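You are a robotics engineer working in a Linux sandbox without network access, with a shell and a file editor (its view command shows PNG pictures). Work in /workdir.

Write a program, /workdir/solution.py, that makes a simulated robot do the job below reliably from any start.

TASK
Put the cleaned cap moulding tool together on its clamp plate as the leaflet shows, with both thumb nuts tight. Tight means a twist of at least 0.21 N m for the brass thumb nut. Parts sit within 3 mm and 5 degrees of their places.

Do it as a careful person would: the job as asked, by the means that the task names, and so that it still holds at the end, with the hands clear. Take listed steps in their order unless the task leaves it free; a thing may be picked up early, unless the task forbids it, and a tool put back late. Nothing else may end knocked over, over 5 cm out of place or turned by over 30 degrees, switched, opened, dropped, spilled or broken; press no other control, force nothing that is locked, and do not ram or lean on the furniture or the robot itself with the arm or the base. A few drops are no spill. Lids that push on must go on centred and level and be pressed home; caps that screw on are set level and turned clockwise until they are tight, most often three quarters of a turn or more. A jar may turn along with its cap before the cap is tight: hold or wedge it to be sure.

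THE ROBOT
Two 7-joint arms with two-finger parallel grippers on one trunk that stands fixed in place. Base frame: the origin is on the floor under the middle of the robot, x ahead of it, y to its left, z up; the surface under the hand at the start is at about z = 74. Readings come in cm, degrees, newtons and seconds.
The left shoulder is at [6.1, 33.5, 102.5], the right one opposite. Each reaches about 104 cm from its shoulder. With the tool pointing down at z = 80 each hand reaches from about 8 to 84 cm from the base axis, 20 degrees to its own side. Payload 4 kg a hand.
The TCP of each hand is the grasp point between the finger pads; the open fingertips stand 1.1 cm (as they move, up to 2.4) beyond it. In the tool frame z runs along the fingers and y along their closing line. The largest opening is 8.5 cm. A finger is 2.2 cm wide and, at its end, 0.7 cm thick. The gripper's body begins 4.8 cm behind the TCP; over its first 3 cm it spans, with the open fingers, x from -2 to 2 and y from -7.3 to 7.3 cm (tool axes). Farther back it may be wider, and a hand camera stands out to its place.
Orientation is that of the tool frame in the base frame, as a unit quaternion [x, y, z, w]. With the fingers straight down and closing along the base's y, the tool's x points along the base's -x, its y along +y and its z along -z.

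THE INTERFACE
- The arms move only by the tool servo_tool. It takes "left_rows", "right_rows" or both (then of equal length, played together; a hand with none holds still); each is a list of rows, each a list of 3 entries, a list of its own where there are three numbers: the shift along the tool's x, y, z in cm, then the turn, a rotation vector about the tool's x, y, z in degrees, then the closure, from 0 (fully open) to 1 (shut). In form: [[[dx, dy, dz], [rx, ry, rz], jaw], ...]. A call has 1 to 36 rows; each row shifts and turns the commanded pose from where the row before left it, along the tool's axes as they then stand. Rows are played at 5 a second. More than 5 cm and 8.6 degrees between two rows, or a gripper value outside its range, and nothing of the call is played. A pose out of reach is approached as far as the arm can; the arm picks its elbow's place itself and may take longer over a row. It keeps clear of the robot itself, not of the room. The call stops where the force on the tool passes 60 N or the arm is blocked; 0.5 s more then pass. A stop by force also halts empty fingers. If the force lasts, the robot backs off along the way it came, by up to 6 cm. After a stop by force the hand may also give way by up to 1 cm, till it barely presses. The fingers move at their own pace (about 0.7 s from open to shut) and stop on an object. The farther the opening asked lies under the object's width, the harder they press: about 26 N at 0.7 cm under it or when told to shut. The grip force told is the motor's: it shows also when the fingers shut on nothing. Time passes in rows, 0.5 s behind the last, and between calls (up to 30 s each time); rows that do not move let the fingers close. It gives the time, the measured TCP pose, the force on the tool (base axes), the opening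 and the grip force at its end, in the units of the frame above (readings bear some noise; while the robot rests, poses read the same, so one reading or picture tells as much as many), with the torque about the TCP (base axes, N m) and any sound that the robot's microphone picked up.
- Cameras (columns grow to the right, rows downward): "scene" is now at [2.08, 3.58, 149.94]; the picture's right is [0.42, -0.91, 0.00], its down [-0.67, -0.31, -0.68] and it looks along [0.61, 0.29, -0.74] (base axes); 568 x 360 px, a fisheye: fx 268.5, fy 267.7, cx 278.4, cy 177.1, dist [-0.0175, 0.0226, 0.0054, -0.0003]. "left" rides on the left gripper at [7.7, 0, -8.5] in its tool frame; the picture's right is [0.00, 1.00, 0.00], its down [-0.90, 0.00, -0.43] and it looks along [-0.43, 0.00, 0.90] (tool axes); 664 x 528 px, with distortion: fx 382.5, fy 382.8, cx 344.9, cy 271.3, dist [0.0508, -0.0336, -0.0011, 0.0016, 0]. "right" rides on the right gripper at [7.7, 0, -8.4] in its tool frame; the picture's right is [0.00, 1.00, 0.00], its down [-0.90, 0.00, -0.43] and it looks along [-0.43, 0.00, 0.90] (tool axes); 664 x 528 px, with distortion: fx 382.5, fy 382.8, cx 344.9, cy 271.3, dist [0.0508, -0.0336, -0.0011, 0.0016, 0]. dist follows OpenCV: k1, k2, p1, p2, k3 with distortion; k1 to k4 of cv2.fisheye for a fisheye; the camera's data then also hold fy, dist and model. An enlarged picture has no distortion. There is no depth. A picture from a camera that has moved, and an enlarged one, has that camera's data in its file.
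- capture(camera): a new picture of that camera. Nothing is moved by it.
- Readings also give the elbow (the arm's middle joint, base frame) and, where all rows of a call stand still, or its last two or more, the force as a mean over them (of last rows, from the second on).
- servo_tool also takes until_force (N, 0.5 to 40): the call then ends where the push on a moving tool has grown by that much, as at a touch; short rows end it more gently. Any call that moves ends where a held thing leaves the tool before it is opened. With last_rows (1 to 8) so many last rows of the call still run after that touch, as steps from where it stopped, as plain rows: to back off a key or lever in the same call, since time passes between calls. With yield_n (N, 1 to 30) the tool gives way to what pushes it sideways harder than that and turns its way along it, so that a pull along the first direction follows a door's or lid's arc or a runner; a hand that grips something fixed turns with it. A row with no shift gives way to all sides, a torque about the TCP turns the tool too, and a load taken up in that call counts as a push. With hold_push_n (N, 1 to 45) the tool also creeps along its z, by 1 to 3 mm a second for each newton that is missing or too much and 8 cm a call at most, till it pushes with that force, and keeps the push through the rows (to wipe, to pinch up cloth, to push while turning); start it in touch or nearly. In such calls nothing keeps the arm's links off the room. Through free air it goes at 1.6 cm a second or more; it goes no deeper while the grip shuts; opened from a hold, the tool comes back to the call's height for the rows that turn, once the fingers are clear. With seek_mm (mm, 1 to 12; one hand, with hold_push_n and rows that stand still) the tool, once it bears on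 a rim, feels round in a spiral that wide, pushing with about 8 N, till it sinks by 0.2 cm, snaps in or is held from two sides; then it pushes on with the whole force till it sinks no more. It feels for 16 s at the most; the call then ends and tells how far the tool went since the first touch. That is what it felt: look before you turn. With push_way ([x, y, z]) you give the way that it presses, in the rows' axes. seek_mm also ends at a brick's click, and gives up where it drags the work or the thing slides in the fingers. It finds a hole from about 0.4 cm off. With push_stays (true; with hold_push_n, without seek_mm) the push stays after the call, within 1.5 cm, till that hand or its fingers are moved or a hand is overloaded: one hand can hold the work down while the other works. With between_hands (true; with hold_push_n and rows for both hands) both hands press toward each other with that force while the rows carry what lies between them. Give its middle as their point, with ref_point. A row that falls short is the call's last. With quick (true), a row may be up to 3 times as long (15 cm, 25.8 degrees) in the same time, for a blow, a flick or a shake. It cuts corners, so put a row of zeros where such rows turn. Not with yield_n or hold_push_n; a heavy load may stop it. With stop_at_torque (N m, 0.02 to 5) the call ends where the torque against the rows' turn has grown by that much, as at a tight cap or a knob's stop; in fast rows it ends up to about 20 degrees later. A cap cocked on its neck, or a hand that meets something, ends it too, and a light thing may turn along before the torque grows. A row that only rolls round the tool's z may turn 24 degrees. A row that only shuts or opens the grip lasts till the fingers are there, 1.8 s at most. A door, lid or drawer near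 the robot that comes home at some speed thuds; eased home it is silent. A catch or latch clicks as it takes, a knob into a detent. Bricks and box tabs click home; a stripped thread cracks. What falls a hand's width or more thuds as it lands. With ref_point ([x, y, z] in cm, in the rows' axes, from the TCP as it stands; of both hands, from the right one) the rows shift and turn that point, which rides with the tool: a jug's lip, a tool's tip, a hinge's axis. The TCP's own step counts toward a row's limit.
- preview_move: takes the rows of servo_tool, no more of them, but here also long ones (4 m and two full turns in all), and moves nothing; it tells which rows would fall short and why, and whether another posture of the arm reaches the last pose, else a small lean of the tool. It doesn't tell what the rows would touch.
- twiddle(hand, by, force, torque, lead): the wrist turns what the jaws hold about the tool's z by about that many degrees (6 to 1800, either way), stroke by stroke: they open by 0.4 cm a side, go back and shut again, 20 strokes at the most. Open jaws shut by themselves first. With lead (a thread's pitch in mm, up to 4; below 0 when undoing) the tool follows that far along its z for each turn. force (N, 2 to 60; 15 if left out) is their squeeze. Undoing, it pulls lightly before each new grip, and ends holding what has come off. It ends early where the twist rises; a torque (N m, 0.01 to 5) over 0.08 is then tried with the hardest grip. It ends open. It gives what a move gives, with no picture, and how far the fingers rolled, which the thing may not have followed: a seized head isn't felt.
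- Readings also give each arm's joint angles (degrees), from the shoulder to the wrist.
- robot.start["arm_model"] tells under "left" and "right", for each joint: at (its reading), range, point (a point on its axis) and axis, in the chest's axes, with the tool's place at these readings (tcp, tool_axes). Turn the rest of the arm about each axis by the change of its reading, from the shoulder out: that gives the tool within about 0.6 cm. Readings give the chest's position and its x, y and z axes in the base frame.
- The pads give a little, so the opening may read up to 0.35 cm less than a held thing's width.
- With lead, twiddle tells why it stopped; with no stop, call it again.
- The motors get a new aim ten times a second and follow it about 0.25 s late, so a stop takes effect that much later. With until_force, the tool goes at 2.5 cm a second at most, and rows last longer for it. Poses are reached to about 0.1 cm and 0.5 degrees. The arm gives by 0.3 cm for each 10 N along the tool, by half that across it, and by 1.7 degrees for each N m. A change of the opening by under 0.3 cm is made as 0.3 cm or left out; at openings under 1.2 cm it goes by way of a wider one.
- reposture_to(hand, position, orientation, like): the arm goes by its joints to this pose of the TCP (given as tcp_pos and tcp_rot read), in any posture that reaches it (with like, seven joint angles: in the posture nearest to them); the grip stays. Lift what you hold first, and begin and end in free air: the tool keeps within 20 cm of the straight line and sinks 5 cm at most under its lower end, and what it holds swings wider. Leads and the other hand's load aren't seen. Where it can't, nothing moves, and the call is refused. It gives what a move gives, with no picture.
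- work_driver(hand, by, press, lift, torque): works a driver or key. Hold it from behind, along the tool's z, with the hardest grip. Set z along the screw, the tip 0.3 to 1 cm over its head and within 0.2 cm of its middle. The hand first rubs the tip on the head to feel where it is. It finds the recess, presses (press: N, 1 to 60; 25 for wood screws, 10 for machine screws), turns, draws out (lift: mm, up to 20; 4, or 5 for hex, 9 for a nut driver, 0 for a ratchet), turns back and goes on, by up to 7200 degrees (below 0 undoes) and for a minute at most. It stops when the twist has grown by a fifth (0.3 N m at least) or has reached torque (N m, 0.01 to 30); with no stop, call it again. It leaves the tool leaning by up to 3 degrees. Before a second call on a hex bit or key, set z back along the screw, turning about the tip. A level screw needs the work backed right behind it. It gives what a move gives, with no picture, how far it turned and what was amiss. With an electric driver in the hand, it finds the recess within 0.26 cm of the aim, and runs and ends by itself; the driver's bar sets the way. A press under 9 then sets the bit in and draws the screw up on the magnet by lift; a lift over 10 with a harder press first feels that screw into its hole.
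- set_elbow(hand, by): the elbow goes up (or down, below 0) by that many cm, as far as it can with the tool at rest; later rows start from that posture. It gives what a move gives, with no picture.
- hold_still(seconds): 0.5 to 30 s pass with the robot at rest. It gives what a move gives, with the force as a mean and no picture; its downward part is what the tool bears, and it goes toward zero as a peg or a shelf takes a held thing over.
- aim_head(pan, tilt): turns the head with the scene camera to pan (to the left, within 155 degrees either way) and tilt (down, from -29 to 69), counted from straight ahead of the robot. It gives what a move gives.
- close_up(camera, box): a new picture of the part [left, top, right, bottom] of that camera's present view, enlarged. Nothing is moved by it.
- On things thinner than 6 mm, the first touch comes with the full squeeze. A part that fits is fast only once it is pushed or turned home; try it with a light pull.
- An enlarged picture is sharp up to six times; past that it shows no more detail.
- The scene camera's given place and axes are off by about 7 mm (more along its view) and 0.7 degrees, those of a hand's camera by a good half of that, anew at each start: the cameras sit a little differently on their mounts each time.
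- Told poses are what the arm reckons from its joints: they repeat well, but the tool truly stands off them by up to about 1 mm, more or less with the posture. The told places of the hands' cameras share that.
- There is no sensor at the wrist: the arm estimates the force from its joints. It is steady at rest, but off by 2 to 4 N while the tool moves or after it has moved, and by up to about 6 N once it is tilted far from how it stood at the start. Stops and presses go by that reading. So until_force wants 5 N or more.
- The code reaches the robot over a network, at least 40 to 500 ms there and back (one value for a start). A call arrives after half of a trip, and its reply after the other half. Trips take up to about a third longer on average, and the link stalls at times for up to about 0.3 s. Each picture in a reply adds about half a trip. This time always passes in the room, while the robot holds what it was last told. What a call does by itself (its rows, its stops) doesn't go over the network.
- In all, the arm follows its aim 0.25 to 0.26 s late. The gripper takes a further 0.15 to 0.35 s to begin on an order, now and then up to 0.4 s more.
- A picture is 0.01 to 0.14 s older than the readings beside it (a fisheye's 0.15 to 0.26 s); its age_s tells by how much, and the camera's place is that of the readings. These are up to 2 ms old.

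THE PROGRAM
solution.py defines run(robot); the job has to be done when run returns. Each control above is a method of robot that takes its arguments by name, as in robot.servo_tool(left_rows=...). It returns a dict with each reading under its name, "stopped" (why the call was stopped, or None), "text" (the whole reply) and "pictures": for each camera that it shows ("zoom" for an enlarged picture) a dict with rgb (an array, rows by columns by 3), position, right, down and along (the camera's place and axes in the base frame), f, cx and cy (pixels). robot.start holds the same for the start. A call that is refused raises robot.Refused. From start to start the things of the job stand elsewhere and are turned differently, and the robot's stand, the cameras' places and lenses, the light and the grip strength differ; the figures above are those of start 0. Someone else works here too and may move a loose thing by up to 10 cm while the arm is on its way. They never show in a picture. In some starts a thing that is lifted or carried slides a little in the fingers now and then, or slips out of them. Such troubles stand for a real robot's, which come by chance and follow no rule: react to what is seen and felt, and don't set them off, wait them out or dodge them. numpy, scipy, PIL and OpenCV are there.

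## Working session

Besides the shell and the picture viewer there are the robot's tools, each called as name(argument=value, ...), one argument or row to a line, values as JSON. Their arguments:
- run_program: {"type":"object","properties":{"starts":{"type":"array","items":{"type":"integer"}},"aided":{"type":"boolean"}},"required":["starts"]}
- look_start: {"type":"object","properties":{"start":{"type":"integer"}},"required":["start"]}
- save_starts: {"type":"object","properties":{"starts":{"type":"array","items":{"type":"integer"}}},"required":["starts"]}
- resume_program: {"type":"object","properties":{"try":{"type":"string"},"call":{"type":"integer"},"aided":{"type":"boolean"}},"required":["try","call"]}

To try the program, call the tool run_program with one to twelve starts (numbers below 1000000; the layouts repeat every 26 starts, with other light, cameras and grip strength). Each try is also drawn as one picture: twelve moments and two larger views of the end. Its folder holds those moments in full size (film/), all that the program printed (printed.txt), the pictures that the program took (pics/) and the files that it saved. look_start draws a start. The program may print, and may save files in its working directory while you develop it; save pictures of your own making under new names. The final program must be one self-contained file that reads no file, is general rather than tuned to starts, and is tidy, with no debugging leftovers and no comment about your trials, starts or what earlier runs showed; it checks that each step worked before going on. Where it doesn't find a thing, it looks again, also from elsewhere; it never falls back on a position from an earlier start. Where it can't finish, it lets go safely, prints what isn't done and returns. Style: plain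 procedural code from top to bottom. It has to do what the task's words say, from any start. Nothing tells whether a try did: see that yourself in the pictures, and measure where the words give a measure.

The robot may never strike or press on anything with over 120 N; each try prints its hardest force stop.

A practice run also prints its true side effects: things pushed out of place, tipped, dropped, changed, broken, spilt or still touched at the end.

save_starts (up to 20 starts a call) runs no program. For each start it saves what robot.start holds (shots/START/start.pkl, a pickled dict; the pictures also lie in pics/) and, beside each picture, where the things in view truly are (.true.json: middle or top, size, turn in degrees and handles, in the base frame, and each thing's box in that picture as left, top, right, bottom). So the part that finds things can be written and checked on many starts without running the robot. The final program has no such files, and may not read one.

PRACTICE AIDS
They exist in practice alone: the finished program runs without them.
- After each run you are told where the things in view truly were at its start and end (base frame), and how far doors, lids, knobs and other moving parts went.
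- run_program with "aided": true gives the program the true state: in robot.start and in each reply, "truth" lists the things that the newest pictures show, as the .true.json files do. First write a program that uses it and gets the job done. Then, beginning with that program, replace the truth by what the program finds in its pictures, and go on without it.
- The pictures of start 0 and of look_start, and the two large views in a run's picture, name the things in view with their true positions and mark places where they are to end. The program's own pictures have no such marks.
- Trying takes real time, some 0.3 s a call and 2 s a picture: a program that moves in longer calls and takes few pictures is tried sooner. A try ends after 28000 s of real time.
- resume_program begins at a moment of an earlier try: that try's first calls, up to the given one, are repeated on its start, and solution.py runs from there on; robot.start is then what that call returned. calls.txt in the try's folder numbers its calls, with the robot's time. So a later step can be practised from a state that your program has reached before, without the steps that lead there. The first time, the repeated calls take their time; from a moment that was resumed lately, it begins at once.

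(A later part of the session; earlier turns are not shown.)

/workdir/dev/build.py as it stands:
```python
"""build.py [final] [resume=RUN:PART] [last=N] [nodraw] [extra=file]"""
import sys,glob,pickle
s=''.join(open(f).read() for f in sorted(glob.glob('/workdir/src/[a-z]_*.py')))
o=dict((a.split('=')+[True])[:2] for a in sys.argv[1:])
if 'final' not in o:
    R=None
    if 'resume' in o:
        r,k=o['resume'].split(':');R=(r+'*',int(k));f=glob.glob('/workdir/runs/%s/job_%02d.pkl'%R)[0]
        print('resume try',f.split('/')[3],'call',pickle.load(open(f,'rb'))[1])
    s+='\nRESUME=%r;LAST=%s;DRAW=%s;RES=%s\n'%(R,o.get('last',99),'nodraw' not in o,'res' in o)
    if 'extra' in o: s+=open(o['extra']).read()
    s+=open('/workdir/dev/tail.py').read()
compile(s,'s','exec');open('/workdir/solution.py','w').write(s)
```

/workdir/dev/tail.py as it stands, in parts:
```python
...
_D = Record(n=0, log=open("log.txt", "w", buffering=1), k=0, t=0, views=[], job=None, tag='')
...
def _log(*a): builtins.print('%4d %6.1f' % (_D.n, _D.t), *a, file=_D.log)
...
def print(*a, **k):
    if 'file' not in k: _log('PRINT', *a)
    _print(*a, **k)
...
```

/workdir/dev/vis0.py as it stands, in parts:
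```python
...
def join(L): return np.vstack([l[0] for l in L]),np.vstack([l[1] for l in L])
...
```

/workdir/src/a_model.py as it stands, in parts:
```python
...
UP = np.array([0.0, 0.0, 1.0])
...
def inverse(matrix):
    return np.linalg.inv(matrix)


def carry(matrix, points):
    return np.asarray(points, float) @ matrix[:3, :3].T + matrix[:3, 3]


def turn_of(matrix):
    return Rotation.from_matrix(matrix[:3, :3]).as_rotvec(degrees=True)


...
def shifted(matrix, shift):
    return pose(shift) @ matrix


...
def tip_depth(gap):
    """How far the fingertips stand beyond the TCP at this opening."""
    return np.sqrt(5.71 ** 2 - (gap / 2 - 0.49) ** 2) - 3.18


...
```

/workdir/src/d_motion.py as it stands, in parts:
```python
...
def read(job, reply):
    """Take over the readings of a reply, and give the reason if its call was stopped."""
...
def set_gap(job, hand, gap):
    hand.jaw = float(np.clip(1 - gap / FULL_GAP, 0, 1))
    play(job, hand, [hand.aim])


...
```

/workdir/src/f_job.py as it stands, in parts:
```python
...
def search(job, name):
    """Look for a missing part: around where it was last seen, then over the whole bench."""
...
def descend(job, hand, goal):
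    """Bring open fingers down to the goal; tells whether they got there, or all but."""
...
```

run_program(
  starts=[7,8,27,29],
)

```text
start 7: the program ran to its end; ended at 632 s after 326 calls; force stops 0; side effects: none; picture: runs/016_start7/film.png
truly, at the start (base frame, cm): ejector plate middle [53.7, 28.5, 76.5], turned -90.0 degrees; retainer plate middle [52.2, 3.0, 76.4], turned -90.0 degrees; core plate middle [63.2, 28.5, 76.8], turned -90.0 degrees; cavity plate middle [73.0, 28.5, 77.0], turned -90.0 degrees; riser block middle [52.2, 15.8, 77.2], turned -90.0 degrees; ejector pin middle [74.0, -19.9, 78.4], turned -90.0 degrees; return spring middle [58.2, 1.9, 76.3], turned -76.0 degrees; core insert middle [71.4, -11.0, 76.2], turned 1.0 degrees; stripper ring middle [53.0, -25.4, 75.6], turned 171.0 degrees; cavity insert middle [60.4, -19.9, 76.2], turned -90.0 degrees; riser block middle [53.1, -8.6, 77.2], turned -69.0 degrees; ejector pin middle [74.0, -30.7, 78.4], turned -90.0 degrees; return spring middle [71.4, -24.2, 76.3], turned 56.0 degrees; core insert middle [65.7, -23.1, 76.2], turned -106.0 degrees; stripper ring middle [83.1, -25.0, 74.4], turned 101.0 degrees; cavity insert middle [44.9, -33.3, 75.0], turned -164.0 degrees
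truly, at the end (base frame, cm): ejector plate middle [64.2, 3.0, 77.1], turned -90.0 degrees; retainer plate middle [64.2, 3.0, 78.0], turned -90.0 degrees; core plate middle [64.3, 3.0, 81.4], turned -90.0 degrees; cavity plate middle [64.3, 3.0, 83.2], turned -90.0 degrees; riser block middle [64.2, 12.0, 78.6], turned -90.0 degrees; ejector pin middle [64.2, 6.6, 80.3], turned -90.0 degrees; core insert middle [64.3, 6.6, 82.5], turned -29.0 degrees; stripper ring middle [64.2, -0.5, 82.6], turned 168.0 degrees; cavity insert middle [64.3, 6.6, 84.2], turned -135.0 degrees; riser block middle [64.3, -5.9, 78.6], turned -90.0 degrees; ejector pin middle [64.3, -0.6, 80.3], turned -60.0 degrees; core insert middle [64.3, -0.5, 82.5], turned -106.0 degrees; stripper ring middle [64.3, 6.7, 82.6], turned 176.0 degrees; cavity insert middle [64.3, -0.6, 84.2], turned -45.0 degrees; sprue bush middle [64.2, 3.0, 84.0], turned -53.0 degrees; locating ring middle [64.3, 3.0, 84.7], turned -90.0 degrees
Trying again: the sprue bush is no longer where it was.
The tool is assembled and both thumb nuts are tight.

start 8: the program ran to its end; ended at 648 s after 325 calls; force stops 0; side effects: none; picture: runs/016_start8/film.png
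truly, at the start (base frame, cm): ejector plate middle [53.7, 28.5, 76.5], turned -90.0 degrees; retainer plate middle [52.2, 3.0, 76.4], turned -90.0 degrees; core plate middle [63.2, 28.5, 76.8], turned -90.0 degrees; cavity plate middle [73.0, 28.5, 77.0], turned -90.0 degrees; riser block middle [52.2, 15.8, 77.2], turned -90.0 degrees; ejector pin middle [74.0, -19.9, 78.4], turned -90.0 degrees; return spring middle [58.1, 1.2, 76.3], turned -152.0 degrees; core insert middle [71.7, -4.0, 76.2], turned 116.0 degrees; stripper ring middle [51.0, -25.4, 75.6], turned 118.0 degrees; cavity insert middle [67.2, -19.6, 76.2], turned -61.0 degrees; riser block middle [50.4, -10.3, 77.2], turned 17.0 degrees; ejector pin middle [74.0, -30.7, 78.4], turned -90.0 degrees; return spring middle [56.6, -12.0, 76.3], turned 108.0 degrees; core insert middle [55.8, -25.9, 76.2], turned -116.0 degrees; stripper ring middle [84.0, -28.5, 74.4], turned -28.0 degrees; cavity insert middle [80.4, -35.4, 75.0], turned -115.0 degrees
truly, at the end (base frame, cm): ejector plate middle [64.2, 3.0, 77.1], turned -90.0 degrees; retainer plate middle [64.2, 3.0, 78.0], turned -90.0 degrees; core plate middle [64.2, 3.0, 81.4], turned -90.0 degrees; cavity plate middle [64.2, 3.0, 83.2], turned -90.0 degrees; riser block middle [64.2, 12.0, 78.6], turned -90.0 degrees; ejector pin middle [64.3, 6.6, 80.3], turned -90.0 degrees; core insert middle [64.3, 6.6, 82.5], turned 147.0 degrees; stripper ring middle [64.3, 6.6, 82.6], turned 74.0 degrees; cavity insert middle [64.3, 6.6, 84.2], turned -102.0 degrees; riser block middle [64.2, -6.0, 78.6], turned 90.0 degrees; ejector pin middle [64.2, -0.5, 80.3], turned -60.0 degrees; core insert middle [64.3, -0.5, 82.5], turned -103.0 degrees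; stripper ring middle [64.3, -0.5, 82.6], turned 46.0 degrees; cavity insert middle [64.3, -0.6, 84.2], turned -25.0 degrees; sprue bush middle [64.3, 3.1, 84.0], turned -138.0 degrees; locating ring middle [64.3, 3.1, 84.7], turned -90.0 degrees
Trying again: the core insert slipped out of the fingers.
The tool is assembled and both thumb nuts are tight.

start 27: the program ran to its end; ended at 896 s after 437 calls; force stops 0; side effects: none; picture: runs/016_start27/film.png
truly, at the start (base frame, cm): ejector plate middle [53.7, 28.5, 76.5], turned -90.0 degrees; retainer plate middle [52.2, 3.0, 76.4], turned -90.0 degrees; core plate middle [63.2, 28.5, 76.8], turned -90.0 degrees; cavity plate middle [73.0, 28.5, 77.0], turned -90.0 degrees; riser block middle [54.1, 17.3, 77.2], turned 85.0 degrees; ejector pin middle [74.0, -19.9, 78.4], turned -90.0 degrees; return spring middle [74.4, -10.2, 76.3], turned 71.0 degrees; core insert middle [69.9, -15.3, 76.2], turned 145.0 degrees; stripper ring middle [68.6, -24.7, 75.6], turned 115.0 degrees; cavity insert middle [50.7, -8.2, 76.2], turned -19.0 degrees; riser block middle [50.7, -17.6, 77.2], turned 120.0 degrees; ejector pin middle [74.0, -30.7, 78.4], turned -90.0 degrees; return spring middle [74.0, -25.3, 76.3], turned -90.0 degrees; core insert middle [65.1, -19.0, 76.2], turned 11.0 degrees; stripper ring middle [82.0, -23.1, 74.4], turned -131.0 degrees; cavity insert middle [44.4, -37.0, 75.0], turned 40.0 degrees
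truly, at the end (base frame, cm): ejector plate middle [64.2, 3.0, 77.1], turned -90.0 degrees; retainer plate middle [64.2, 3.0, 78.0], turned -90.0 degrees; core plate middle [64.2, 3.1, 81.4], turned -90.0 degrees; cavity plate middle [64.2, 3.1, 83.2], turned -90.0 degrees; riser block middle [64.2, 12.0, 78.6], turned 90.0 degrees; ejector pin middle [64.2, 6.6, 80.4], turned -90.0 degrees; core insert middle [64.2, -0.5, 82.5], turned 145.0 degrees; stripper ring middle [64.2, -0.4, 82.6], turned 115.0 degrees; cavity insert middle [64.2, -0.5, 84.2], turned -18.0 degrees; riser block middle [64.2, -5.9, 78.6], turned 90.0 degrees; ejector pin middle [64.2, -0.5, 80.4], turned -56.0 degrees; core insert middle [64.2, 6.7, 82.5], turned -24.0 degrees; stripper ring middle [64.2, 6.7, 82.6], turned -71.0 degrees; cavity insert middle [64.2, 6.6, 84.2], turned -115.0 degrees; sprue bush middle [64.2, 3.1, 84.0], turned -1.0 degrees; locating ring middle [64.2, 3.0, 84.7], turned -45.0 degrees
Trying again: the core insert slipped out of the fingers.
Trying again: the cavity insert slipped out of the fingers.
Trying again: the cavity insert slipped out of the fingers.
Trying again: the cavity insert slipped out of the fingers.
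The tool is assembled and both thumb nuts are tight.

start 29: the program ran to its end; ended at 639 s after 302 calls; force stops 0; side effects: none; picture: runs/016_start29/film.png
truly, at the start (base frame, cm): ejector plate middle [53.7, 28.5, 76.5], turned -90.0 degrees; retainer plate middle [52.2, 3.0, 76.4], turned -90.0 degrees; core plate middle [63.2, 28.5, 76.8], turned -90.0 degrees; cavity plate middle [73.0, 28.5, 77.0], turned -90.0 degrees; riser block middle [56.1, 14.6, 77.2], turned 178.0 degrees; ejector pin middle [74.0, -19.9, 78.4], turned -90.0 degrees; return spring middle [66.4, -15.6, 76.3], turned 149.0 degrees; core insert middle [75.3, 8.2, 76.2], turned -14.0 degrees; stripper ring middle [67.2, -25.3, 75.6], turned -90.0 degrees; cavity insert middle [60.4, -19.9, 76.2], turned -90.0 degrees; riser block middle [53.4, -8.7, 77.2], turned 8.0 degrees; ejector pin middle [74.0, -30.7, 78.4], turned -90.0 degrees; return spring middle [72.0, -25.1, 76.3], turned -14.0 degrees; core insert middle [68.9, -20.5, 76.2], turned -106.0 degrees; stripper ring middle [78.3, -24.6, 75.2], turned 24.0 degrees; cavity insert middle [69.2, -30.3, 76.2], turned -96.0 degrees
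truly, at the end (base frame, cm): ejector plate middle [64.2, 3.0, 77.1], turned -90.0 degrees; retainer plate middle [64.2, 3.0, 78.0], turned -90.0 degrees; core plate middle [64.2, 3.0, 81.4], turned -90.0 degrees; cavity plate middle [64.2, 3.0, 83.2], turned -90.0 degrees; riser block middle [64.2, 12.0, 78.6], turned 90.0 degrees; ejector pin middle [64.2, 6.6, 80.4], turned -90.0 degrees; core insert middle [64.2, 6.5, 82.5], turned -74.0 degrees; stripper ring middle [64.2, -0.5, 82.6], turned -90.0 degrees; cavity insert middle [64.2, 6.6, 84.2], turned -135.0 degrees; riser block middle [64.2, -6.0, 78.6], turned 90.0 degrees; ejector pin middle [64.2, -0.6, 80.4], turned -61.0 degrees; core insert middle [64.2, -0.6, 82.5], turned -106.0 degrees; stripper ring middle [64.2, 6.5, 82.6], turned 103.0 degrees; cavity insert middle [64.2, -0.5, 84.2], turned -98.0 degrees; sprue bush middle [64.2, 3.1, 84.0], turned 124.0 degrees; locating ring middle [64.2, 3.1, 84.7], turned -90.0 degrees
The tool is assembled and both thumb nuts are tight.
```

```bash
cd /workdir; cat dev/lg.sh; for r in 016_start8 016_start27; do echo == $r; grep -v "  fit " runs/$r/log.txt | awk '/== part (10|11|16|17) /{p=1} /== part (12|18) /{p=0} p' | cut -c1-230 | grep -v "hold moved.*\[ *-\?0\.0[0-9]* *-\?0\.0[0-9]* *-\?0\.0[0-9]* *\] \[" ; done
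```

```text
#!/bin/bash
# lg.sh RUN [grep pattern]
cat /workdir/runs/$1*/log.txt | grep -v "^  File\|^    [a-z~^]" | sed 's/  */ /g; s/the force on the tool changed by as much as was asked; the[ a-z]*/TOUCH/; s/stopped in //; s/measure_//; s/d(tool) //' | grep -E "${2:-.}" | cut -c1-${3:-260}
== 016_start8
 170  337.6 == part 10 core insert -3.6 cpu 49
 170  337.6 PICK core insert [ 55.83 -25.83  76.09] lean 0 right cost 0.9 k1.3 t0 [-89.8   0. ] -> [ 64.4  -0.5  84.7 -90.   -0.    0. ]
 177  356.6   gap 1.82 w 1.8 hold err [-0.01  0.   -0.03] elbow [ 35.1  -29.4  132.58] J [8.1, 44.2, 0.4, 93.8, -0.6, 42.0, 82.6]
 178  358.3     servo_tool {} STOP stopped in row 6 (right hand): the held thing left the tool; the commanded pose is now the | F [1.0, -0.8, 0.1] M [-0.07, 0.27, 0.21] z [57.81, -20.19, 81.5] gap 0.0 | 
 178  358.3 PRINT Trying again: the core insert slipped out of the fingers.
 178  358.3 SEARCH core insert [ 57.8  -20.2   79.33]
 196  390.8   INSPECT [ 55.92 -25.76  76.14] (array([ 55.91, -25.79,  76.22]), 0, 0.87, 0.95)
 196  390.8   found [(array([71.73, -3.94, 76.16]), 0, 0.86), (array([ 55.91, -25.79,  76.22]), 0, 0.95)]
 196  390.8 PICK core insert [ 55.91 -25.79  76.22] lean 0 right cost 0.7 k1.3 t0 [-90.1   0. ] -> [ 64.4  -0.5  84.7 -90.   -0.    0. ]
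 202  408.2   gap 1.75 w 1.8 hold err [-0.06  0.   -0.01] elbow [ 34.99 -28.71 132.69] J [9.4, 44.0, 2.2, 94.0, -2.4, 41.9, 83.9]
 207  419.3   release core insert in frame [-3.62  0.01  6.3 ] F [-0.1 -1.1  2.3] gap 1.75
 210  422.3   SEAT core insert -0.009279193799542895
 210  422.3 == part 11 core insert 3.6 cpu 80
 210  422.3 PICK core insert [71.73 -3.94 76.16] lean 0 right cost 1.3 k1.2 t10 [-165.   10.] -> [  64.2    6.7   84.8 -135.    10.     0. ]
 216  438.8   gap 1.75 w 1.8 hold err [-0.01  0.   -0.03] elbow [ 38.7  -14.1  120.99] J [30.8, 63.7, 17.5, 50.5, -16.5, 57.9, -1.7]
 221  448.6   release core insert in frame [ 3.62 -0.03  6.33] F [-1.1 -2.   3.4] gap 1.75
 224  452.1   SEAT core insert 0.0017105188673269822
 281  560.9 == part 16 cavity insert -3.6 cpu 106
 281  560.9 PICK cavity insert [ 80.51 -35.28  74.9 ] lean 0 right cost 1.9 k1.3 t10 [-180.   10.] -> [ 64.3  -0.5  86.8 -90.   10.   -0. ]
 288  576.9   gap 3.4 w 3.4 hold err [0.03 0.   0.01] elbow [ 45.39 -30.49 117.2 ] J [4.6, 69.2, 22.0, 40.8, -23.1, 62.7, 11.0]
 291  584.2   stand-off 0.5
 293  587.5   release cavity insert in frame [-3.53 -0.02  8.34] F [-1.5  1.3  1.3] gap 3.4
 296  590.5   SEAT cavity insert -0.03157702056267908
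 296  590.5 == part 17 cavity insert 3.6 cpu 111
 296  590.5 PICK cavity insert [ 67.23 -19.49  76.17] lean 0 right cost 1.2 k1.3 t10 [-90.  10.] -> [  64.2    6.6   86.7 -134.8   10.     0. ]
 302  601.7   gap 3.37 w 3.4 hold err [ 0.03  0.   -0.  ] elbow [ 40.88 -29.2  125.6 ] J [7.1, 56.7, -0.5, 65.7, -11.3, 56.8, 88.6]
 305  608.8   stand-off 0.4
 307  612.0   release cavity insert in frame [3.57 0.02 8.36] F [ 0.  -0.3  1.8] gap 3.37
 310  615.1   SEAT cavity insert -0.015391002913531793
== 016_start27
 173  348.7 == part 10 core insert -3.6 cpu 46
 173  348.7 PICK core insert [ 65.16 -18.93  76.17] lean 0 right cost 0.8 k1.3 t0 [-89.9   0. ] -> [ 64.2  -0.4  84.7 -90.   -0.    0. ]
 180  367.4   gap 1.76 w 1.8 hold err [-0.05  0.   -0.01] elbow [ 40.8  -30.29 126.  ] J [5.4, 56.3, -16.2, 68.1, 15.5, 57.5, 67.2]
 181  369.4     servo_tool {} STOP stopped in row 7 (right hand): the held thing left the tool; the commanded pose is now the | F [0.6, 0.5, 1.1] M [-0.11, 0.31, -0.03] z [64.75, -11.3, 87.59] gap 0.0 | 
 181  369.4 PRINT Trying again: the core insert slipped out of the fingers.
 181  369.4 SEARCH core insert [ 64.75 -11.34  85.4 ]
 199  398.2   INSPECT [ 65.06 -13.51  76.15] (array([ 65.07, -13.56,  76.21]), 0, 0.75, 0.82)
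 199  398.2   found [(array([ 69.99, -15.22,  76.17]), 0, 0.83), (array([ 65.07, -13.56,  76.21]), 0, 0.82)]
 199  398.2 PICK core insert [ 69.99 -15.22  76.17] lean 0 right cost 0.6 k1.3 t0 [-90.   0.] -> [ 64.2  -0.4  84.7 -90.   -0.    0. ]
 205  414.7   gap 1.79 w 1.8 hold err [ 0.02  0.   -0.01] elbow [ 43.31 -27.21 121.11] J [9.7, 63.9, -15.5, 50.0, 14.9, 67.5, 67.4]
 210  424.3   release core insert in frame [-3.62 -0.03  6.24] F [-0.5 -2.4  3.1] gap 1.79
 213  427.3   SEAT core insert -0.0254703369794953
 213  427.3 == part 11 core insert 3.6 cpu 74
 213  427.3 PICK core insert [ 65.07 -13.56  76.21] lean 0 right cost 1.1 k1.2 t10 [-90.  10.] -> [  64.1    6.7   84.9 -134.9   10.     0. ]
 219  440.7   gap 1.76 w 1.8 hold err [0.03 0.   0.04] elbow [ 41.2  -31.31 125.5 ] J [3.7, 57.2, -20.5, 68.0, 9.3, 54.4, 70.1]
 224  451.4   release core insert in frame [3.62 0.01 6.26] F [-0.9 -1.5  2.9] gap 1.76
 227  454.3   SEAT core insert -0.04733239109104659
 285  568.0 == part 16 cavity insert -3.6 cpu 100
 285  568.0 PICK cavity insert [ 44.46 -37.02  74.88] lean 180 left cost 6.2 k0.7 t-130 [74.8 50. ] -> [ 40.2  -3.2  76.7  90.1 -40.   -0. ]
 291  582.7   gap 2.8 w 2.8 hold err [-0.01  0.   -0.02] elbow [ 42.5   13.9  111.19] J [28.7, 78.7, -46.2, 57.0, -4.2, 30.1, 76.2]
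 291  582.7 SETDOWN cavity insert [40.2  -1.88 75.57] lean 90
 292  584.6     servo_tool {} STOP stopped in row 6 (left hand): the held thing left the tool; the commanded pose is now the  | F [2.0, 0.7, -1.9] M [-0.19, 0.37, -0.06] z [43.87, -29.42, 82.3] gap 0.0 | 
 292  584.6 PRINT Trying again: the cavity insert slipped out of the fingers.
 292  584.6 SEARCH cavity insert [ 43.81 -29.7   79.7 ]
 311  611.5   INSPECT [ 42.99 -34.33  74.92] (array([ 42.97, -34.35,  74.97]), 180, 0.84, 0.93)
 311  611.5   found [(array([50.72, -8.15, 76.13]), 0, 0.92), (array([ 42.97, -34.35,  74.97]), 180, 0.93)]
 311  611.5 PICK cavity insert [ 42.97 -34.35  74.97] lean 180 left cost 6.4 k0.7 t-130 [73.7 50. ] -> [ 40.2  -3.2  76.7  90.1 -40.   -0. ]
 318  636.2   gap 2.8 w 2.8 hold err [ 0.07  0.   -0.01] elbow [ 42.6   15.41 113.51] J [26.7, 75.4, -42.5, 64.5, -14.5, 28.1, 85.1]
 318  636.2 SETDOWN cavity insert [40.2  -1.88 75.57] lean 90
 319  638.5     servo_tool {} STOP stopped in row 8 (left hand): the held thing left the tool; the commanded pose is now the  | F [0.1, -0.7, -3.2] M [0.0, 0.14, 0.01] z [42.13, -21.31, 82.34] gap 0.0 | 
 319  638.5 PRINT Trying again: the cavity insert slipped out of the fingers.
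 319  638.5 SEARCH cavity insert [ 42.19 -20.87  79.79]
 338  671.4   INSPECT [ 45.01 -23.7   74.9 ] (array([ 44.99, -23.73,  74.97]), 180, 0.81, 0.89)
 338  671.4   found [(array([50.72, -8.15, 76.13]), 0, 0.92), (array([ 44.99, -23.73,  74.97]), 180, 0.89)]
 338  671.4 PICK cavity insert [ 44.99 -23.73  74.97] lean 180 right cost 6.5 k0.7 t140 [-165.3  -40. ] -> [  40.2    1.7   76.5 -269.9   50.    -0. ]
 344  695.6   gap 2.75 w 2.8 hold err [-0.05  0.    0.04] elbow [ 41.5  -21.91 122.09] J [18.1, 62.1, 9.0, 70.0, -5.5, 88.4, 5.9]
 344  695.6 SETDOWN cavity insert [40.2   0.16 75.55] lean 90
 345  700.5     servo_tool {} STOP stopped in row 22 (right hand): the held thing left the tool; the commanded pose is now th | F [-0.3, -1.5, 0.5] M [0.22, 0.21, -0.04] z [41.57, -4.74, 82.08] gap 0.0 | 
 345  700.5 PRINT Trying again: the cavity insert slipped out of the fingers.
 345  700.5 SEARCH cavity insert [42.47 -6.48 80.17]
 363  728.0   INSPECT [44.27 -9.01 74.9 ] (array([44.28, -9.03, 74.91]), 180, 0.83, 0.92)
 363  728.0   found [(array([50.72, -8.15, 76.13]), 0, 0.92), (array([44.28, -9.03, 74.91]), 180, 0.92)]
 363  728.0 PICK cavity insert [44.28 -9.03 74.91] lean 180 right cost 6.4 k0.7 t140 [-44.4 -40. ] -> [  40.2    1.7   76.5 -269.9   50.    -0. ]
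 369  754.6   gap 2.8 w 2.8 hold err [0.05 0.   0.08] elbow [ 28.9  -9.5 128.9] J [46.8, 51.4, -17.4, 105.1, 64.5, 61.0, 24.6]
 369  754.6 SETDOWN cavity insert [40.2   0.16 75.55] lean 90
 372  767.5   release cavity insert in frame [-3.06 23.98  0.26] F [ 0.3 -1.2  2.5] gap 2.8
 374  770.2 SEARCH cavity insert [40.23 -0.96 75.47]
 392  798.1   INSPECT [40.59 -1.01 74.9 ] (array([40.59, -0.82, 75.72]), 90, 0.63, 0.63)
 392  798.1   found [(array([50.72, -8.15, 76.13]), 0, 0.92), (array([40.59, -0.82, 75.72]), 90, 0.63)]
 392  798.1 PICK cavity insert [50.72 -8.15 76.13] lean 0 right cost 0.8 k1.4 t0 [-90.   0.] -> [ 64.2  -0.5  86.6 -89.9  -0.    0. ]
 398  815.7   gap 3.36 w 3.4 hold err [-0.04  0.    0.05] elbow [ 41.5  -33.7  125.01] J [0.1, 58.3, -53.2, 90.9, 53.0, 58.9, 20.5]
 400  818.3   hold moved [ 0.02  0.   -0.03] [-0.01  0.15  0.  ]
 401  821.0   stand-off 0.4
 403  824.4   release cavity insert in frame [-3.63 -0.03  8.33] F [-0.8 -0.7  3.6] gap 3.36
 406  827.5   SEAT cavity insert -0.0025574781478638897
 406  827.5 == part 17 cavity insert 3.6 cpu 192
 406  827.5 PICK cavity insert [40.59 -0.82 75.72] lean 90 left cost 5.6 k1.2 t50 [ 89.7 -39.9] -> [64.4  7.6 86.6 75.2 50.  -0. ]
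 413  847.0   gap 3.36 w 3.4 hold err [-0.    0.    0.07] elbow [ 28.49   0.58 117.31] J [56.0, 69.5, -4.7, 53.4, 23.4, 93.7, 24.5]
 415  851.1   hold moved [-0.02  0.02  0.  ] [0.01 0.18 0.02]
 416  853.7   stand-off 0.4
 418  856.9   release cavity insert in frame [ 3.53 -0.03  8.22] F [ 0.2  0.4 -1.1] gap 3.36
 421  859.6   SEAT cavity insert -0.04335030847920507
```

```bash
cd /workdir; cat > dev/slips.py <<'EOF'
import sys,re,glob
for pat in sys.argv[1:]:
  for d in sorted(glob.glob('/workdir/runs/%s*'%pat)):
    out=[];n=0;cur=None
    for l in open(d+'/log.txt'):
        m=re.search(r'PICK (\w+) (\w+).* k([\d.]+) t(-?\d+)',l)
        if m: n+=1;cur='%d:%s%s(k%s)'%(n,m[1][:3],m[2][:2],m[3])
        m=re.search(r'hold moved \[(.*?)\] \[(.*?)\]',l)
        if m:
            v=[float(x) for x in m[1].split()];r=[float(x) for x in m[2].split()]
            if max(map(abs,v))>0.17 or max(map(abs,r))>2.5: out.append(cur+' slide %.1f,%.1f r%.0f'%(v[0],v[2],r[1]))
        m=re.search(r'row (\d+).*left the tool',l)
        if m: out.append(cur+' OUT row '+m[1])
        if 'PRINT Trying' in l and 'slipped' not in l: out.append(cur+' '+l.split('again:')[1].strip() if cur else l)
        if 'seek_mm' in l: out.append(cur+' seek')
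    print(d.split('/')[-1],n,'picks:','; '.join(out))
EOF
python dev/slips.py 016
```

```text
016_start27 23 picks: 4:ejepi(k2.1) seek; 5:ejepi(k2.1) slide 0.0,0.2 r1; 10:corin(k1.3) OUT row 7; 17:cavin(k0.7) OUT row 6; 18:cavin(k0.7) OUT row 8; 19:cavin(k0.7) OUT row 22
016_start29 18 picks: 
016_start7 19 picks: 3:ejepl(k1.4) slide -0.0,0.4 r-0; 3:ejepl(k1.4) seek; 12:strri(k0.9) slide -0.1,0.3 r-2; 15:sprbu(k1.2) the sprue bush is no longer where it was.
016_start8 19 picks: 10:corin(k1.3) OUT row 6; 15:cavpl(k1.7) slide 0.1,0.2 r-0
```

```bash
cd /workdir; grep -v "  fit " runs/014_start3/log.txt | awk '/== part 19/{p=1} p' | cut -c1-520
```

```text
 328  646.7 == part 19 thumb nut -9.0 cpu 63
 328  646.7 PICK thumb nut [ 45.88 -33.86  75.27] lean 49 right cost 6.3 [-163.    -0.9] -> [ 52.2 -10.3  78.4 -90.1 -40.   -0. ]
 331  653.1 PRINT Trying again: the thumb nut is no longer where it was.
 331  653.1 SEARCH thumb nut [ 45.85 -33.57  75.27]
 340  664.3   found [(array([ 53.37, -21.76,  75.82]), 0, 0.92), (array([ 45.8 , -33.68,  75.17]), 49, 0.78)]
 340  664.3 PICK thumb nut [ 45.8  -33.68  75.17] lean 49 left cost 0.7 [181.8  49.1] -> [ 52.2 -11.   78.1  89.9   0.    0. ]
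 346  686.4    res [0.02 0.02 0.03] [-0.27  0.18 -0.39] F [ 0.4 -2.6  3.1]
 348  689.1 PRINT Trying again: the fingers missed the thumb nut.
 348  689.1 SEARCH thumb nut [ 45.69 -33.84  75.27]
 358  705.2   found [(array([ 53.37, -21.76,  75.82]), 0, 0.92), (array([ 45.78, -33.69,  75.12]), 48, 0.79)]
 358  705.2 PICK thumb nut [ 45.78 -33.69  75.12] lean 48 left cost 1.8 [169.  47.] -> [ 52.2 -11.   78.1  89.9   0.    0. ]
 364  725.9    res [ 0.02 -0.01 -0.01] [ 0.2  -0.26 -0.05] F [-0.6 -2.3  3.1]
 366  728.2 PRINT Trying again: the fingers missed the thumb nut.
 366  728.2 SEARCH thumb nut [ 45.69 -33.82  75.22]
 376  744.8   found [(array([ 53.37, -21.76,  75.82]), 0, 0.92), (array([ 45.72, -33.6 ,  75.15]), 48, 0.79)]
 376  744.8 PICK thumb nut [ 45.72 -33.6   75.15] lean 48 left cost 0.5 [176.7  47.7] -> [ 52.2 -11.   78.1  89.9   0.    0. ]
 382  763.4    res [-0.01 -0.03 -0.01] [0.16 0.31 0.1 ] F [-1.  -1.3  2.1]
 383  764.6   gap 2.73 w 2.96 hold err [ 0.    0.   -0.01] elbow [ 10.71  -6.9  114.93] J [84.1, 72.5, 18.8, 54.4, 41.1, 46.3, -104.1]
 383  764.6 SETDOWN thumb nut [ 52.2  -11.02  75.04] lean 0
 385  772.7    res [ 0.12 -0.02  0.23] [-0.08 -0.25 -0.01] F [-1.4  0.3  4.1]
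 385  772.7   release thumb nut in frame [-14.04  11.85   0.02] F [-1.4  0.3  4.1] gap 2.73
 387  776.2 PICK thumb nut [ 53.37 -21.76  75.82] lean 0 right cost 0.3 [-90.1  -0. ] -> [ 64.2  -6.   88.  -90.1  -0.   -0. ]
 393  788.8    res [ 0.03  0.   -0.03] [-0.01  0.32 -0.11] F [ 0.  -0.5  0.8]
 395  791.3 PRINT Trying again: the fingers missed the thumb nut.
 395  791.3 SEARCH thumb nut [ 53.36 -21.85  75.83]
 404  801.8   found [(array([ 52.33, -11.05,  75.8 ]), 0, 0.79), (array([ 53.46, -21.82,  75.85]), 0, 0.94)]
 404  801.8 PICK thumb nut [ 53.46 -21.82  75.85] lean 0 right cost 0.1 [-89.7  -0. ] -> [ 64.2  -6.   88.  -90.1  -0.   -0. ]
 409  809.9    res [-0.02  0.07 -0.04] [-0.18 -0.15  0.16] F [ 0.5 -1.8  1.8]
 410  811.3   gap 2.73 w 2.96 hold err [ 0.03  0.   -0.04] elbow [ 38.79 -43.79 126.48] J [-16.9, 55.8, -52.1, 96.4, 52.4, 55.1, 35.1]
 412  814.2   hold moved [ 0.02  0.04 -0.04] [-0.02 -0.09 -0.  ]
 414  818.0    res [ 0.04 -0.05 -0.02] [-0.17 -0.27  0.03] F [ 0.   0.1 -0.5]
 415  820.5    res [0.01 0.03 0.21] [-0.   -0.11  0.03] F [0.7 0.4 3. ]
 416  885.0     twiddle {'hand': 'right', 'by': 1800, 'force': 20, 'lead': 1.25, 'torque': 0.4} STOP  | F [-0.1, -0.2, 0.7] M [-0.06, -0.08, 0.04] z [64.15, -5.88, 87.53] gap 4.15 | fingers rolled: 940.0 / strokes: 6
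 417  885.9    res [-0.03 -0.03 -0.02] [-0.  0.  0.] F [0.6 0.6 0.5]
 418  945.6     twiddle {'hand': 'right', 'by': 1800, 'force': 20, 'lead': 1.25, 'torque': 0.4} STOP  | F [-0.4, 0.4, 1.3] M [-0.22, -0.05, 0.1] z [64.15, -5.96, 86.97] gap 4.15 | fingers rolled: 740.0 / strokes: 5
 419  946.4    res [-0.05  0.05  0.06] [-0.  0.  0.] F [ 2.1 -0.5 -1.4]
 420 1000.3     twiddle {'hand': 'right', 'by': 1800, 'force': 20, 'lead': 1.25, 'torque': 0.4} STOP the twist at the wrist rose to the torque asked for | F [0.9, -0.5, 0.7] M [-0.03, 0.11, 0.23] z [64.16, -5.96, 87.13] gap 4.15 | fingers rolled: 515.0 / strokes: 5 / stopped: the twist at the wrist rose to the torque asked for
 422 1002.2   SEAT thumb nut 0.3186327137403566
 423 1007.7    res [-0.01  0.07 -0.02] [-0. -0. -0.] F [ 0.3 -0.8  2.3]
 424 1033.7     twiddle {'hand': 'right', 'by': 1800, 'force': 20, 'lead': 1.25, 'torque': 0.4} STOP the twist at the wrist rose to the torque asked for | F [0.3, 0.4, 0.2] M [-0.14, -0.02, 0.02] z [64.11, -5.94, 87.31] gap 4.21 | fingers rolled: 105.0 / strokes: 3 / stopped: the twist at the wrist rose to the torque asked for
 426 1035.5   SEAT thumb nut None
 426 1035.5 PRINT Trying again: the thumb nut is not seen on its stud.
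 429 1042.0   SEAT thumb nut 0.0815023145785716
 429 1042.0 PICK thumb nut [64.2 -6.  85. ] lean 0 right cost 0.0 [-90.  -0.] -> [ 64.2  -6.   88.  -90.   -0.   -0. ]
 434 1050.3    res [ 0.02  0.03 -0.02] [-0.01 -0.16  0.03] F [1.3 0.7 0.4]
 435 1051.5   gap 2.81 w 2.96 hold err [-0.04  0.    0.03] elbow [ 39.   -22.99 126.49] J [17.8, 55.4, -18.7, 52.1, 16.0, 74.4, 56.9]
 436 1083.8     twiddle {'hand': 'right', 'by': 1800, 'force': 20, 'lead': 1.25, 'torque': 0.4} STOP the twist at the wrist rose to the torque asked for | F [1.4, 0.4, -0.2] M [-0.13, 0.23, 0.05] z [64.08, -5.97, 87.37] gap 4.29 | fingers rolled: 292.0 / strokes: 4 / stopped: the twist at the wrist rose to the torque asked for
 438 1085.6   SEAT thumb nut 0.29923484884324125
 439 1091.3    res [ 0.07 -0.01 -0.02] [-0.04  0.11  0.  ] F [0.8 0.1 1.8]
 440 1151.5     twiddle {'hand': 'right', 'by': 1800, 'force': 20, 'lead': 1.25, 'torque': 0.4} STOP  | F [0.3, -1.9, -0.4] M [0.16, 0.07, 0.11] z [64.18, -5.91, 87.34] gap 4.21 | fingers rolled: 690.0 / strokes: 5
 441 1152.3    res [-0.02 -0.01 -0.05] [-0.  0.  0.] F [ 0.  -0.7 -1.1]
 442 1213.8     twiddle {'hand': 'right', 'by': 1800, 'force': 20, 'lead': 1.25, 'torque': 0.4} STOP the twist at the wrist rose to the torque asked for | F [0.4, -0.4, 0.0] M [0.0, 0.09, -0.09] z [64.16, -5.73, 87.34] gap 4.35 | fingers rolled: 482.0 / strokes: 5 / stopped: the twist at the wrist rose to the torque asked for
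 444 1215.6   SEAT thumb nut 0.18034580853701243
 445 1221.2    res [-0.1  -0.   -0.01] [0.02 0.02 0.  ] F [ 1.5 -0.7  0.4]
 446 1263.5     twiddle {'hand': 'right', 'by': 1800, 'force': 20, 'lead': 1.25, 'torque': 0.4} STOP the twist at the wrist rose to the torque asked for | F [-0.8, -1.0, -0.2] M [0.23, 0.01, 0.08] z [64.18, -5.95, 87.44] gap 4.15 | fingers rolled: 285.0 / strokes: 4 / stopped: the twist at the wrist rose to the torque asked for
 448 1265.4   SEAT thumb nut 0.054482257893738506
 448 1265.4 == part 20 thumb nut 9.0 cpu 103
 448 1265.4 PICK thumb nut [ 52.33 -11.05  75.8 ] lean 0 left cost 0.2 [89.9 -0. ] -> [64.2 12.  88.  90.   0.   0. ]
 454 1280.2    res [-0.02  0.    0.  ] [ 0.06  0.26 -0.09] F [-0.8  0.9  1.1]
 456 1282.8 PRINT Trying again: the fingers missed the thumb nut.
 456 1282.8 SEARCH thumb nut [ 52.31 -11.    75.81]
 466 1298.1   found [(array([ 52.27, -11.01,  75.84]), 0, 0.94)]
 466 1298.1 PICK thumb nut [ 52.27 -11.01  75.84] lean 0 left cost 0.2 [89.8  0. ] -> [64.2 12.  88.  90.   0.   0. ]
 472 1310.3    res [ 0.02  0.04 -0.05] [-0.01  0.17  0.15] F [-0.4 -0.6  1. ]
 474 1312.8 PRINT Trying again: the fingers missed the thumb nut.
 474 1312.8 SEARCH thumb nut [ 52.25 -10.97  75.85]
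 484 1327.6   found [(array([ 52.25, -11.01,  75.85]), 0, 0.94)]
 484 1327.6 PICK thumb nut [ 52.25 -11.01  75.85] lean 0 left cost 0.2 [90.  0.] -> [64.2 12.  88.  90.   0.   0. ]
 490 1340.2    res [ 0.05 -0.   -0.04] [-0.01 -0.16 -0.14] F [-0.6  1.3  1.3]
 492 1342.9 PRINT Trying again: the fingers missed the thumb nut.
 492 1342.9 SEARCH thumb nut [ 52.24 -10.98  75.86]
 502 1357.5   found [(array([ 52.33, -11.  ,  75.82]), 0, 0.95)]
 502 1357.5 PICK thumb nut [ 52.33 -11.    75.82] lean 0 left cost 0.2 [90.3  0. ] -> [64.2 12.  88.  90.   0.   0. ]
 508 1370.2    res [-0.08  0.01  0.07] [-0.01  0.01  0.03] F [ 0.1 -0.1  0.9]
 510 1372.7 PRINT Trying again: the fingers missed the thumb nut.
 510 1372.7 SEARCH thumb nut [ 52.32 -10.97  75.84]
 520 1387.4   found [(array([ 52.3 , -10.99,  75.84]), 0, 0.95)]
 520 1387.4 PICK thumb nut [ 52.3  -10.99  75.84] lean 0 left cost 0.2 [89.7  0. ] -> [64.2 12.  88.  90.   0.   0. ]
 526 1399.7    res [-0.04  0.02  0.01] [ 0.01  0.01 -0.31] F [-0.3  1.3  0.9]
 528 1402.2 PRINT Trying again: the fingers missed the thumb nut.
 528 1402.2 SEARCH thumb nut [ 52.3  -10.99  75.85]
 538 1416.9   found [(array([ 52.27, -10.96,  75.82]), 0, 0.94)]
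 538 1416.9 PICK thumb nut [ 52.27 -10.96  75.82] lean 0 left cost 0.2 [90.  0.] -> [64.2 12.  88.  90.   0.   0. ]
 544 1429.6    res [ 0.01 -0.02  0.07] [-0.33  0.17 -0.16] F [-1.1 -0.3 -0.3]
 546 1432.1 PRINT Trying again: the fingers missed the thumb nut.
 546 1432.1 SEARCH thumb nut [ 52.24 -10.92  75.83]
 556 1446.8   found [(array([ 52.23, -10.95,  75.83]), 0, 0.94)]
 556 1446.8 PICK thumb nut [ 52.23 -10.95  75.83] lean 0 left cost 0.2 [90.3  0. ] -> [64.2 12.  88.  90.   0.   0. ]
 562 1459.6    res [ 0.06 -0.02  0.04] [-0.17  0.31  0.03] F [-1.4 -0.1 -0.8]
 563 1461.1   gap 2.73 w 2.96 hold err [-0.03  0.    0.04] elbow [ 40.41  16.1  119.89] J [27.2, 66.2, -42.8, 57.8, 41.3, 69.4, 24.8]
 565 1464.6   hold moved [ 0.01  0.03 -0.04] [ 0.02 -0.35  0.  ]
 567 1467.9    res [ 0.07 -0.   -0.07] [0.27 0.06 0.23] F [-0.8  0.  -0.7]
 568 1470.0     servo_tool {'until_force': 8} STOP stopped in row 7 (left hand): the force on the tool changed by as much as was asked; the c | F [-3.2, 1.3, 1.2] M [-0.15, 0.16, -0.03] z [64.32, 11.98, 88.75] gap 2.73 | 
 569 1470.0   hold moved [ 0.15 -0.07 -0.33] [-0.    1.07 -0.  ]
 570 1473.6     servo_tool {'hold_push_n': 10, 'seek_mm': 3} STOP stopped in row 3 (left hand): it sank and bears again, or is held from two sides; the comm | F [-2.2, -0.6, 0.9] M [0.09, -0.29, 0.13] z [64.27, 12.0, 87.99] gap 2.67 | the left tool went since the first touch: [-0.08, 0.04, -0.85]
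 571 1474.9    res [0.   0.   0.54] [0. 0. 0.] F [-4.   0.5  8.5]
 572 1536.5     twiddle {'hand': 'left', 'by': 1800, 'force': 20, 'lead': 1.25, 'torque': 0.4} STOP  | F [-1.2, 0.9, -0.2] M [-0.13, -0.1, 0.08] z [64.28, 11.94, 87.67] gap 4.15 | fingers rolled: 830.0 / strokes: 6
 573 1537.6    res [0.   0.06 0.03] [ 0. -0. -0.] F [-0.4  0.7 -0.3]
 574 1597.1     twiddle {'hand': 'left', 'by': 1800, 'force': 20, 'lead': 1.25, 'torque': 0.4} STOP  | F [-1.7, 0.3, 0.6] M [-0.19, -0.22, 0.09] z [64.34, 11.9, 86.83] gap 4.12 | fingers rolled: 720.0 / strokes: 5
 575 1597.9    res [ 0.05 -0.06  0.02] [ 0. -0.  0.] F [-2.3 -0.1  0.9]
 576 1664.0     twiddle {'hand': 'left', 'by': 1800, 'force': 20, 'lead': 1.25, 'torque': 0.4} STOP the twist at the wrist rose to the torque asked for | F [-0.8, 1.1, -1.0] M [0.01, -0.11, 0.02] z [64.27, 11.97, 86.82] gap 4.15 | fingers rolled: 644.0 / strokes: 6 / stopped: the twist at the wrist rose to the torque asked for
 578 1665.8   SEAT thumb nut 0.09236678916767005
 578 1665.8 PRINT The tool is assembled and both thumb nuts are tight.
 579 1671.0 end cpu 113
```

```bash
cd /workdir; cat > dev/nutx.py <<'EOF'

# dev: measure the real tightness of a nut
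_sd0 = screw_down
def screw_down(job, hand, seat):
    _sd0(job, hand, seat)
    place = carry(job.assembly[0].at @ seat, UP * (0.4 + tip_depth(hand.width)))
    descend(job, hand, shifted(hand.aim, place - hand.aim[:3, 3]))
    t0 = hand.tool.copy(); total = [0]
    def series(tag, angles, pic):
        for a in angles:
            total[0] += a
            r = job.robot.servo_tool(**{hand.name + '_rows': [[[0, 0, 0], [0, 0, a], hand.jaw]] + [[[0, 0, 0], [0, 0, 0], hand.jaw]] * 3})
            read(job, r); tr = ''
            if pic:
                p = job.robot.close_up(camera=hand.name, box=[285, 270, 405, 390])
                tr = [(t.get('name'), t.get('middle'), t.get('turn', t.get('turned'))) for t in p.get('truth', []) if 'nut' in str(t.get('name'))] or str(p.get('truth'))[:200]
                cv2.imwrite('x_%03d.jpg' % _D.n, p['pictures']['zoom']['rgb'][..., ::-1])
            _log('X', tag, total[0], 'roll %.2f' % turn_of(inverse(t0) @ hand.tool)[2], 'Mz', r[hand.name + '_moment'][2], 'grip', r[hand.name + '_grasp_force'], hand.gap, tr)
    series('free', [1] * 4 + [-1] * 8 + [1] * 4, False)
    hand.aim = hand.tool; set_gap(job, hand, 0)
    series('tight', [0] + [1] * 8 + [2] * 5, True)
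    series('undo', [-1] * 8 + [-2] * 6 + [-5] * 6, True)
    hand.aim = hand.tool; set_gap(job, hand, 4.2)
EOF
python dev/build.py resume=016_start29:18 last=19 extra=dev/nutx.py
```

```text
resume try 016_start29 call 287
```

resume_program(
  try="016_start29",
  call=287,
  aided=true,
)

```text
start 29: the program ran to its end; ended at 1000 s after 142 calls; force stops 0; side effects: none; picture: runs/017_start29/film.png
truly, at the start (base frame, cm): ejector plate middle [53.7, 28.5, 76.5], turned -90.0 degrees; retainer plate middle [52.2, 3.0, 76.4], turned -90.0 degrees; core plate middle [63.2, 28.5, 76.8], turned -90.0 degrees; cavity plate middle [73.0, 28.5, 77.0], turned -90.0 degrees; riser block middle [56.1, 14.6, 77.2], turned 178.0 degrees; ejector pin middle [74.0, -19.9, 78.4], turned -90.0 degrees; return spring middle [66.4, -15.6, 76.3], turned 149.0 degrees; core insert middle [75.3, 8.2, 76.2], turned -14.0 degrees; stripper ring middle [67.2, -25.3, 75.6], turned -90.0 degrees; cavity insert middle [60.4, -19.9, 76.2], turned -90.0 degrees; riser block middle [53.4, -8.7, 77.2], turned 8.0 degrees; ejector pin middle [74.0, -30.7, 78.4], turned -90.0 degrees; return spring middle [72.0, -25.1, 76.3], turned -14.0 degrees; core insert middle [68.9, -20.5, 76.2], turned -106.0 degrees; stripper ring middle [78.3, -24.6, 75.2], turned 24.0 degrees; cavity insert middle [69.2, -30.3, 76.2], turned -96.0 degrees
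truly, at the end (base frame, cm): ejector plate middle [64.2, 3.0, 77.1], turned -90.0 degrees; retainer plate middle [64.2, 3.0, 78.0], turned -90.0 degrees; core plate middle [64.2, 3.0, 81.4], turned -90.0 degrees; cavity plate middle [64.2, 3.0, 83.2], turned -90.0 degrees; riser block middle [64.3, 12.0, 78.6], turned 90.0 degrees; ejector pin middle [64.2, 6.6, 80.4], turned -90.0 degrees; return spring middle [64.2, 9.0, 79.5], turned 110.0 degrees; core insert middle [64.2, 6.5, 82.5], turned -74.0 degrees; cavity insert middle [64.2, 6.6, 84.2], turned -135.0 degrees; riser block middle [64.2, -6.0, 78.6], turned 90.0 degrees; core insert middle [64.2, -0.6, 82.5], turned -106.0 degrees; stripper ring middle [64.2, 6.5, 82.6], turned 103.0 degrees; cavity insert middle [64.2, -0.6, 84.2], turned -98.0 degrees; sprue bush middle [64.2, 3.1, 84.0], turned 123.0 degrees; locating ring middle [64.2, 3.1, 84.7], turned -90.0 degrees; brass thumb nut middle [53.4, -21.8, 75.9], turned -113.0 degrees
Trying again: the thumb nut is no longer where it was.
The tool is assembled and both thumb nuts are tight.
```

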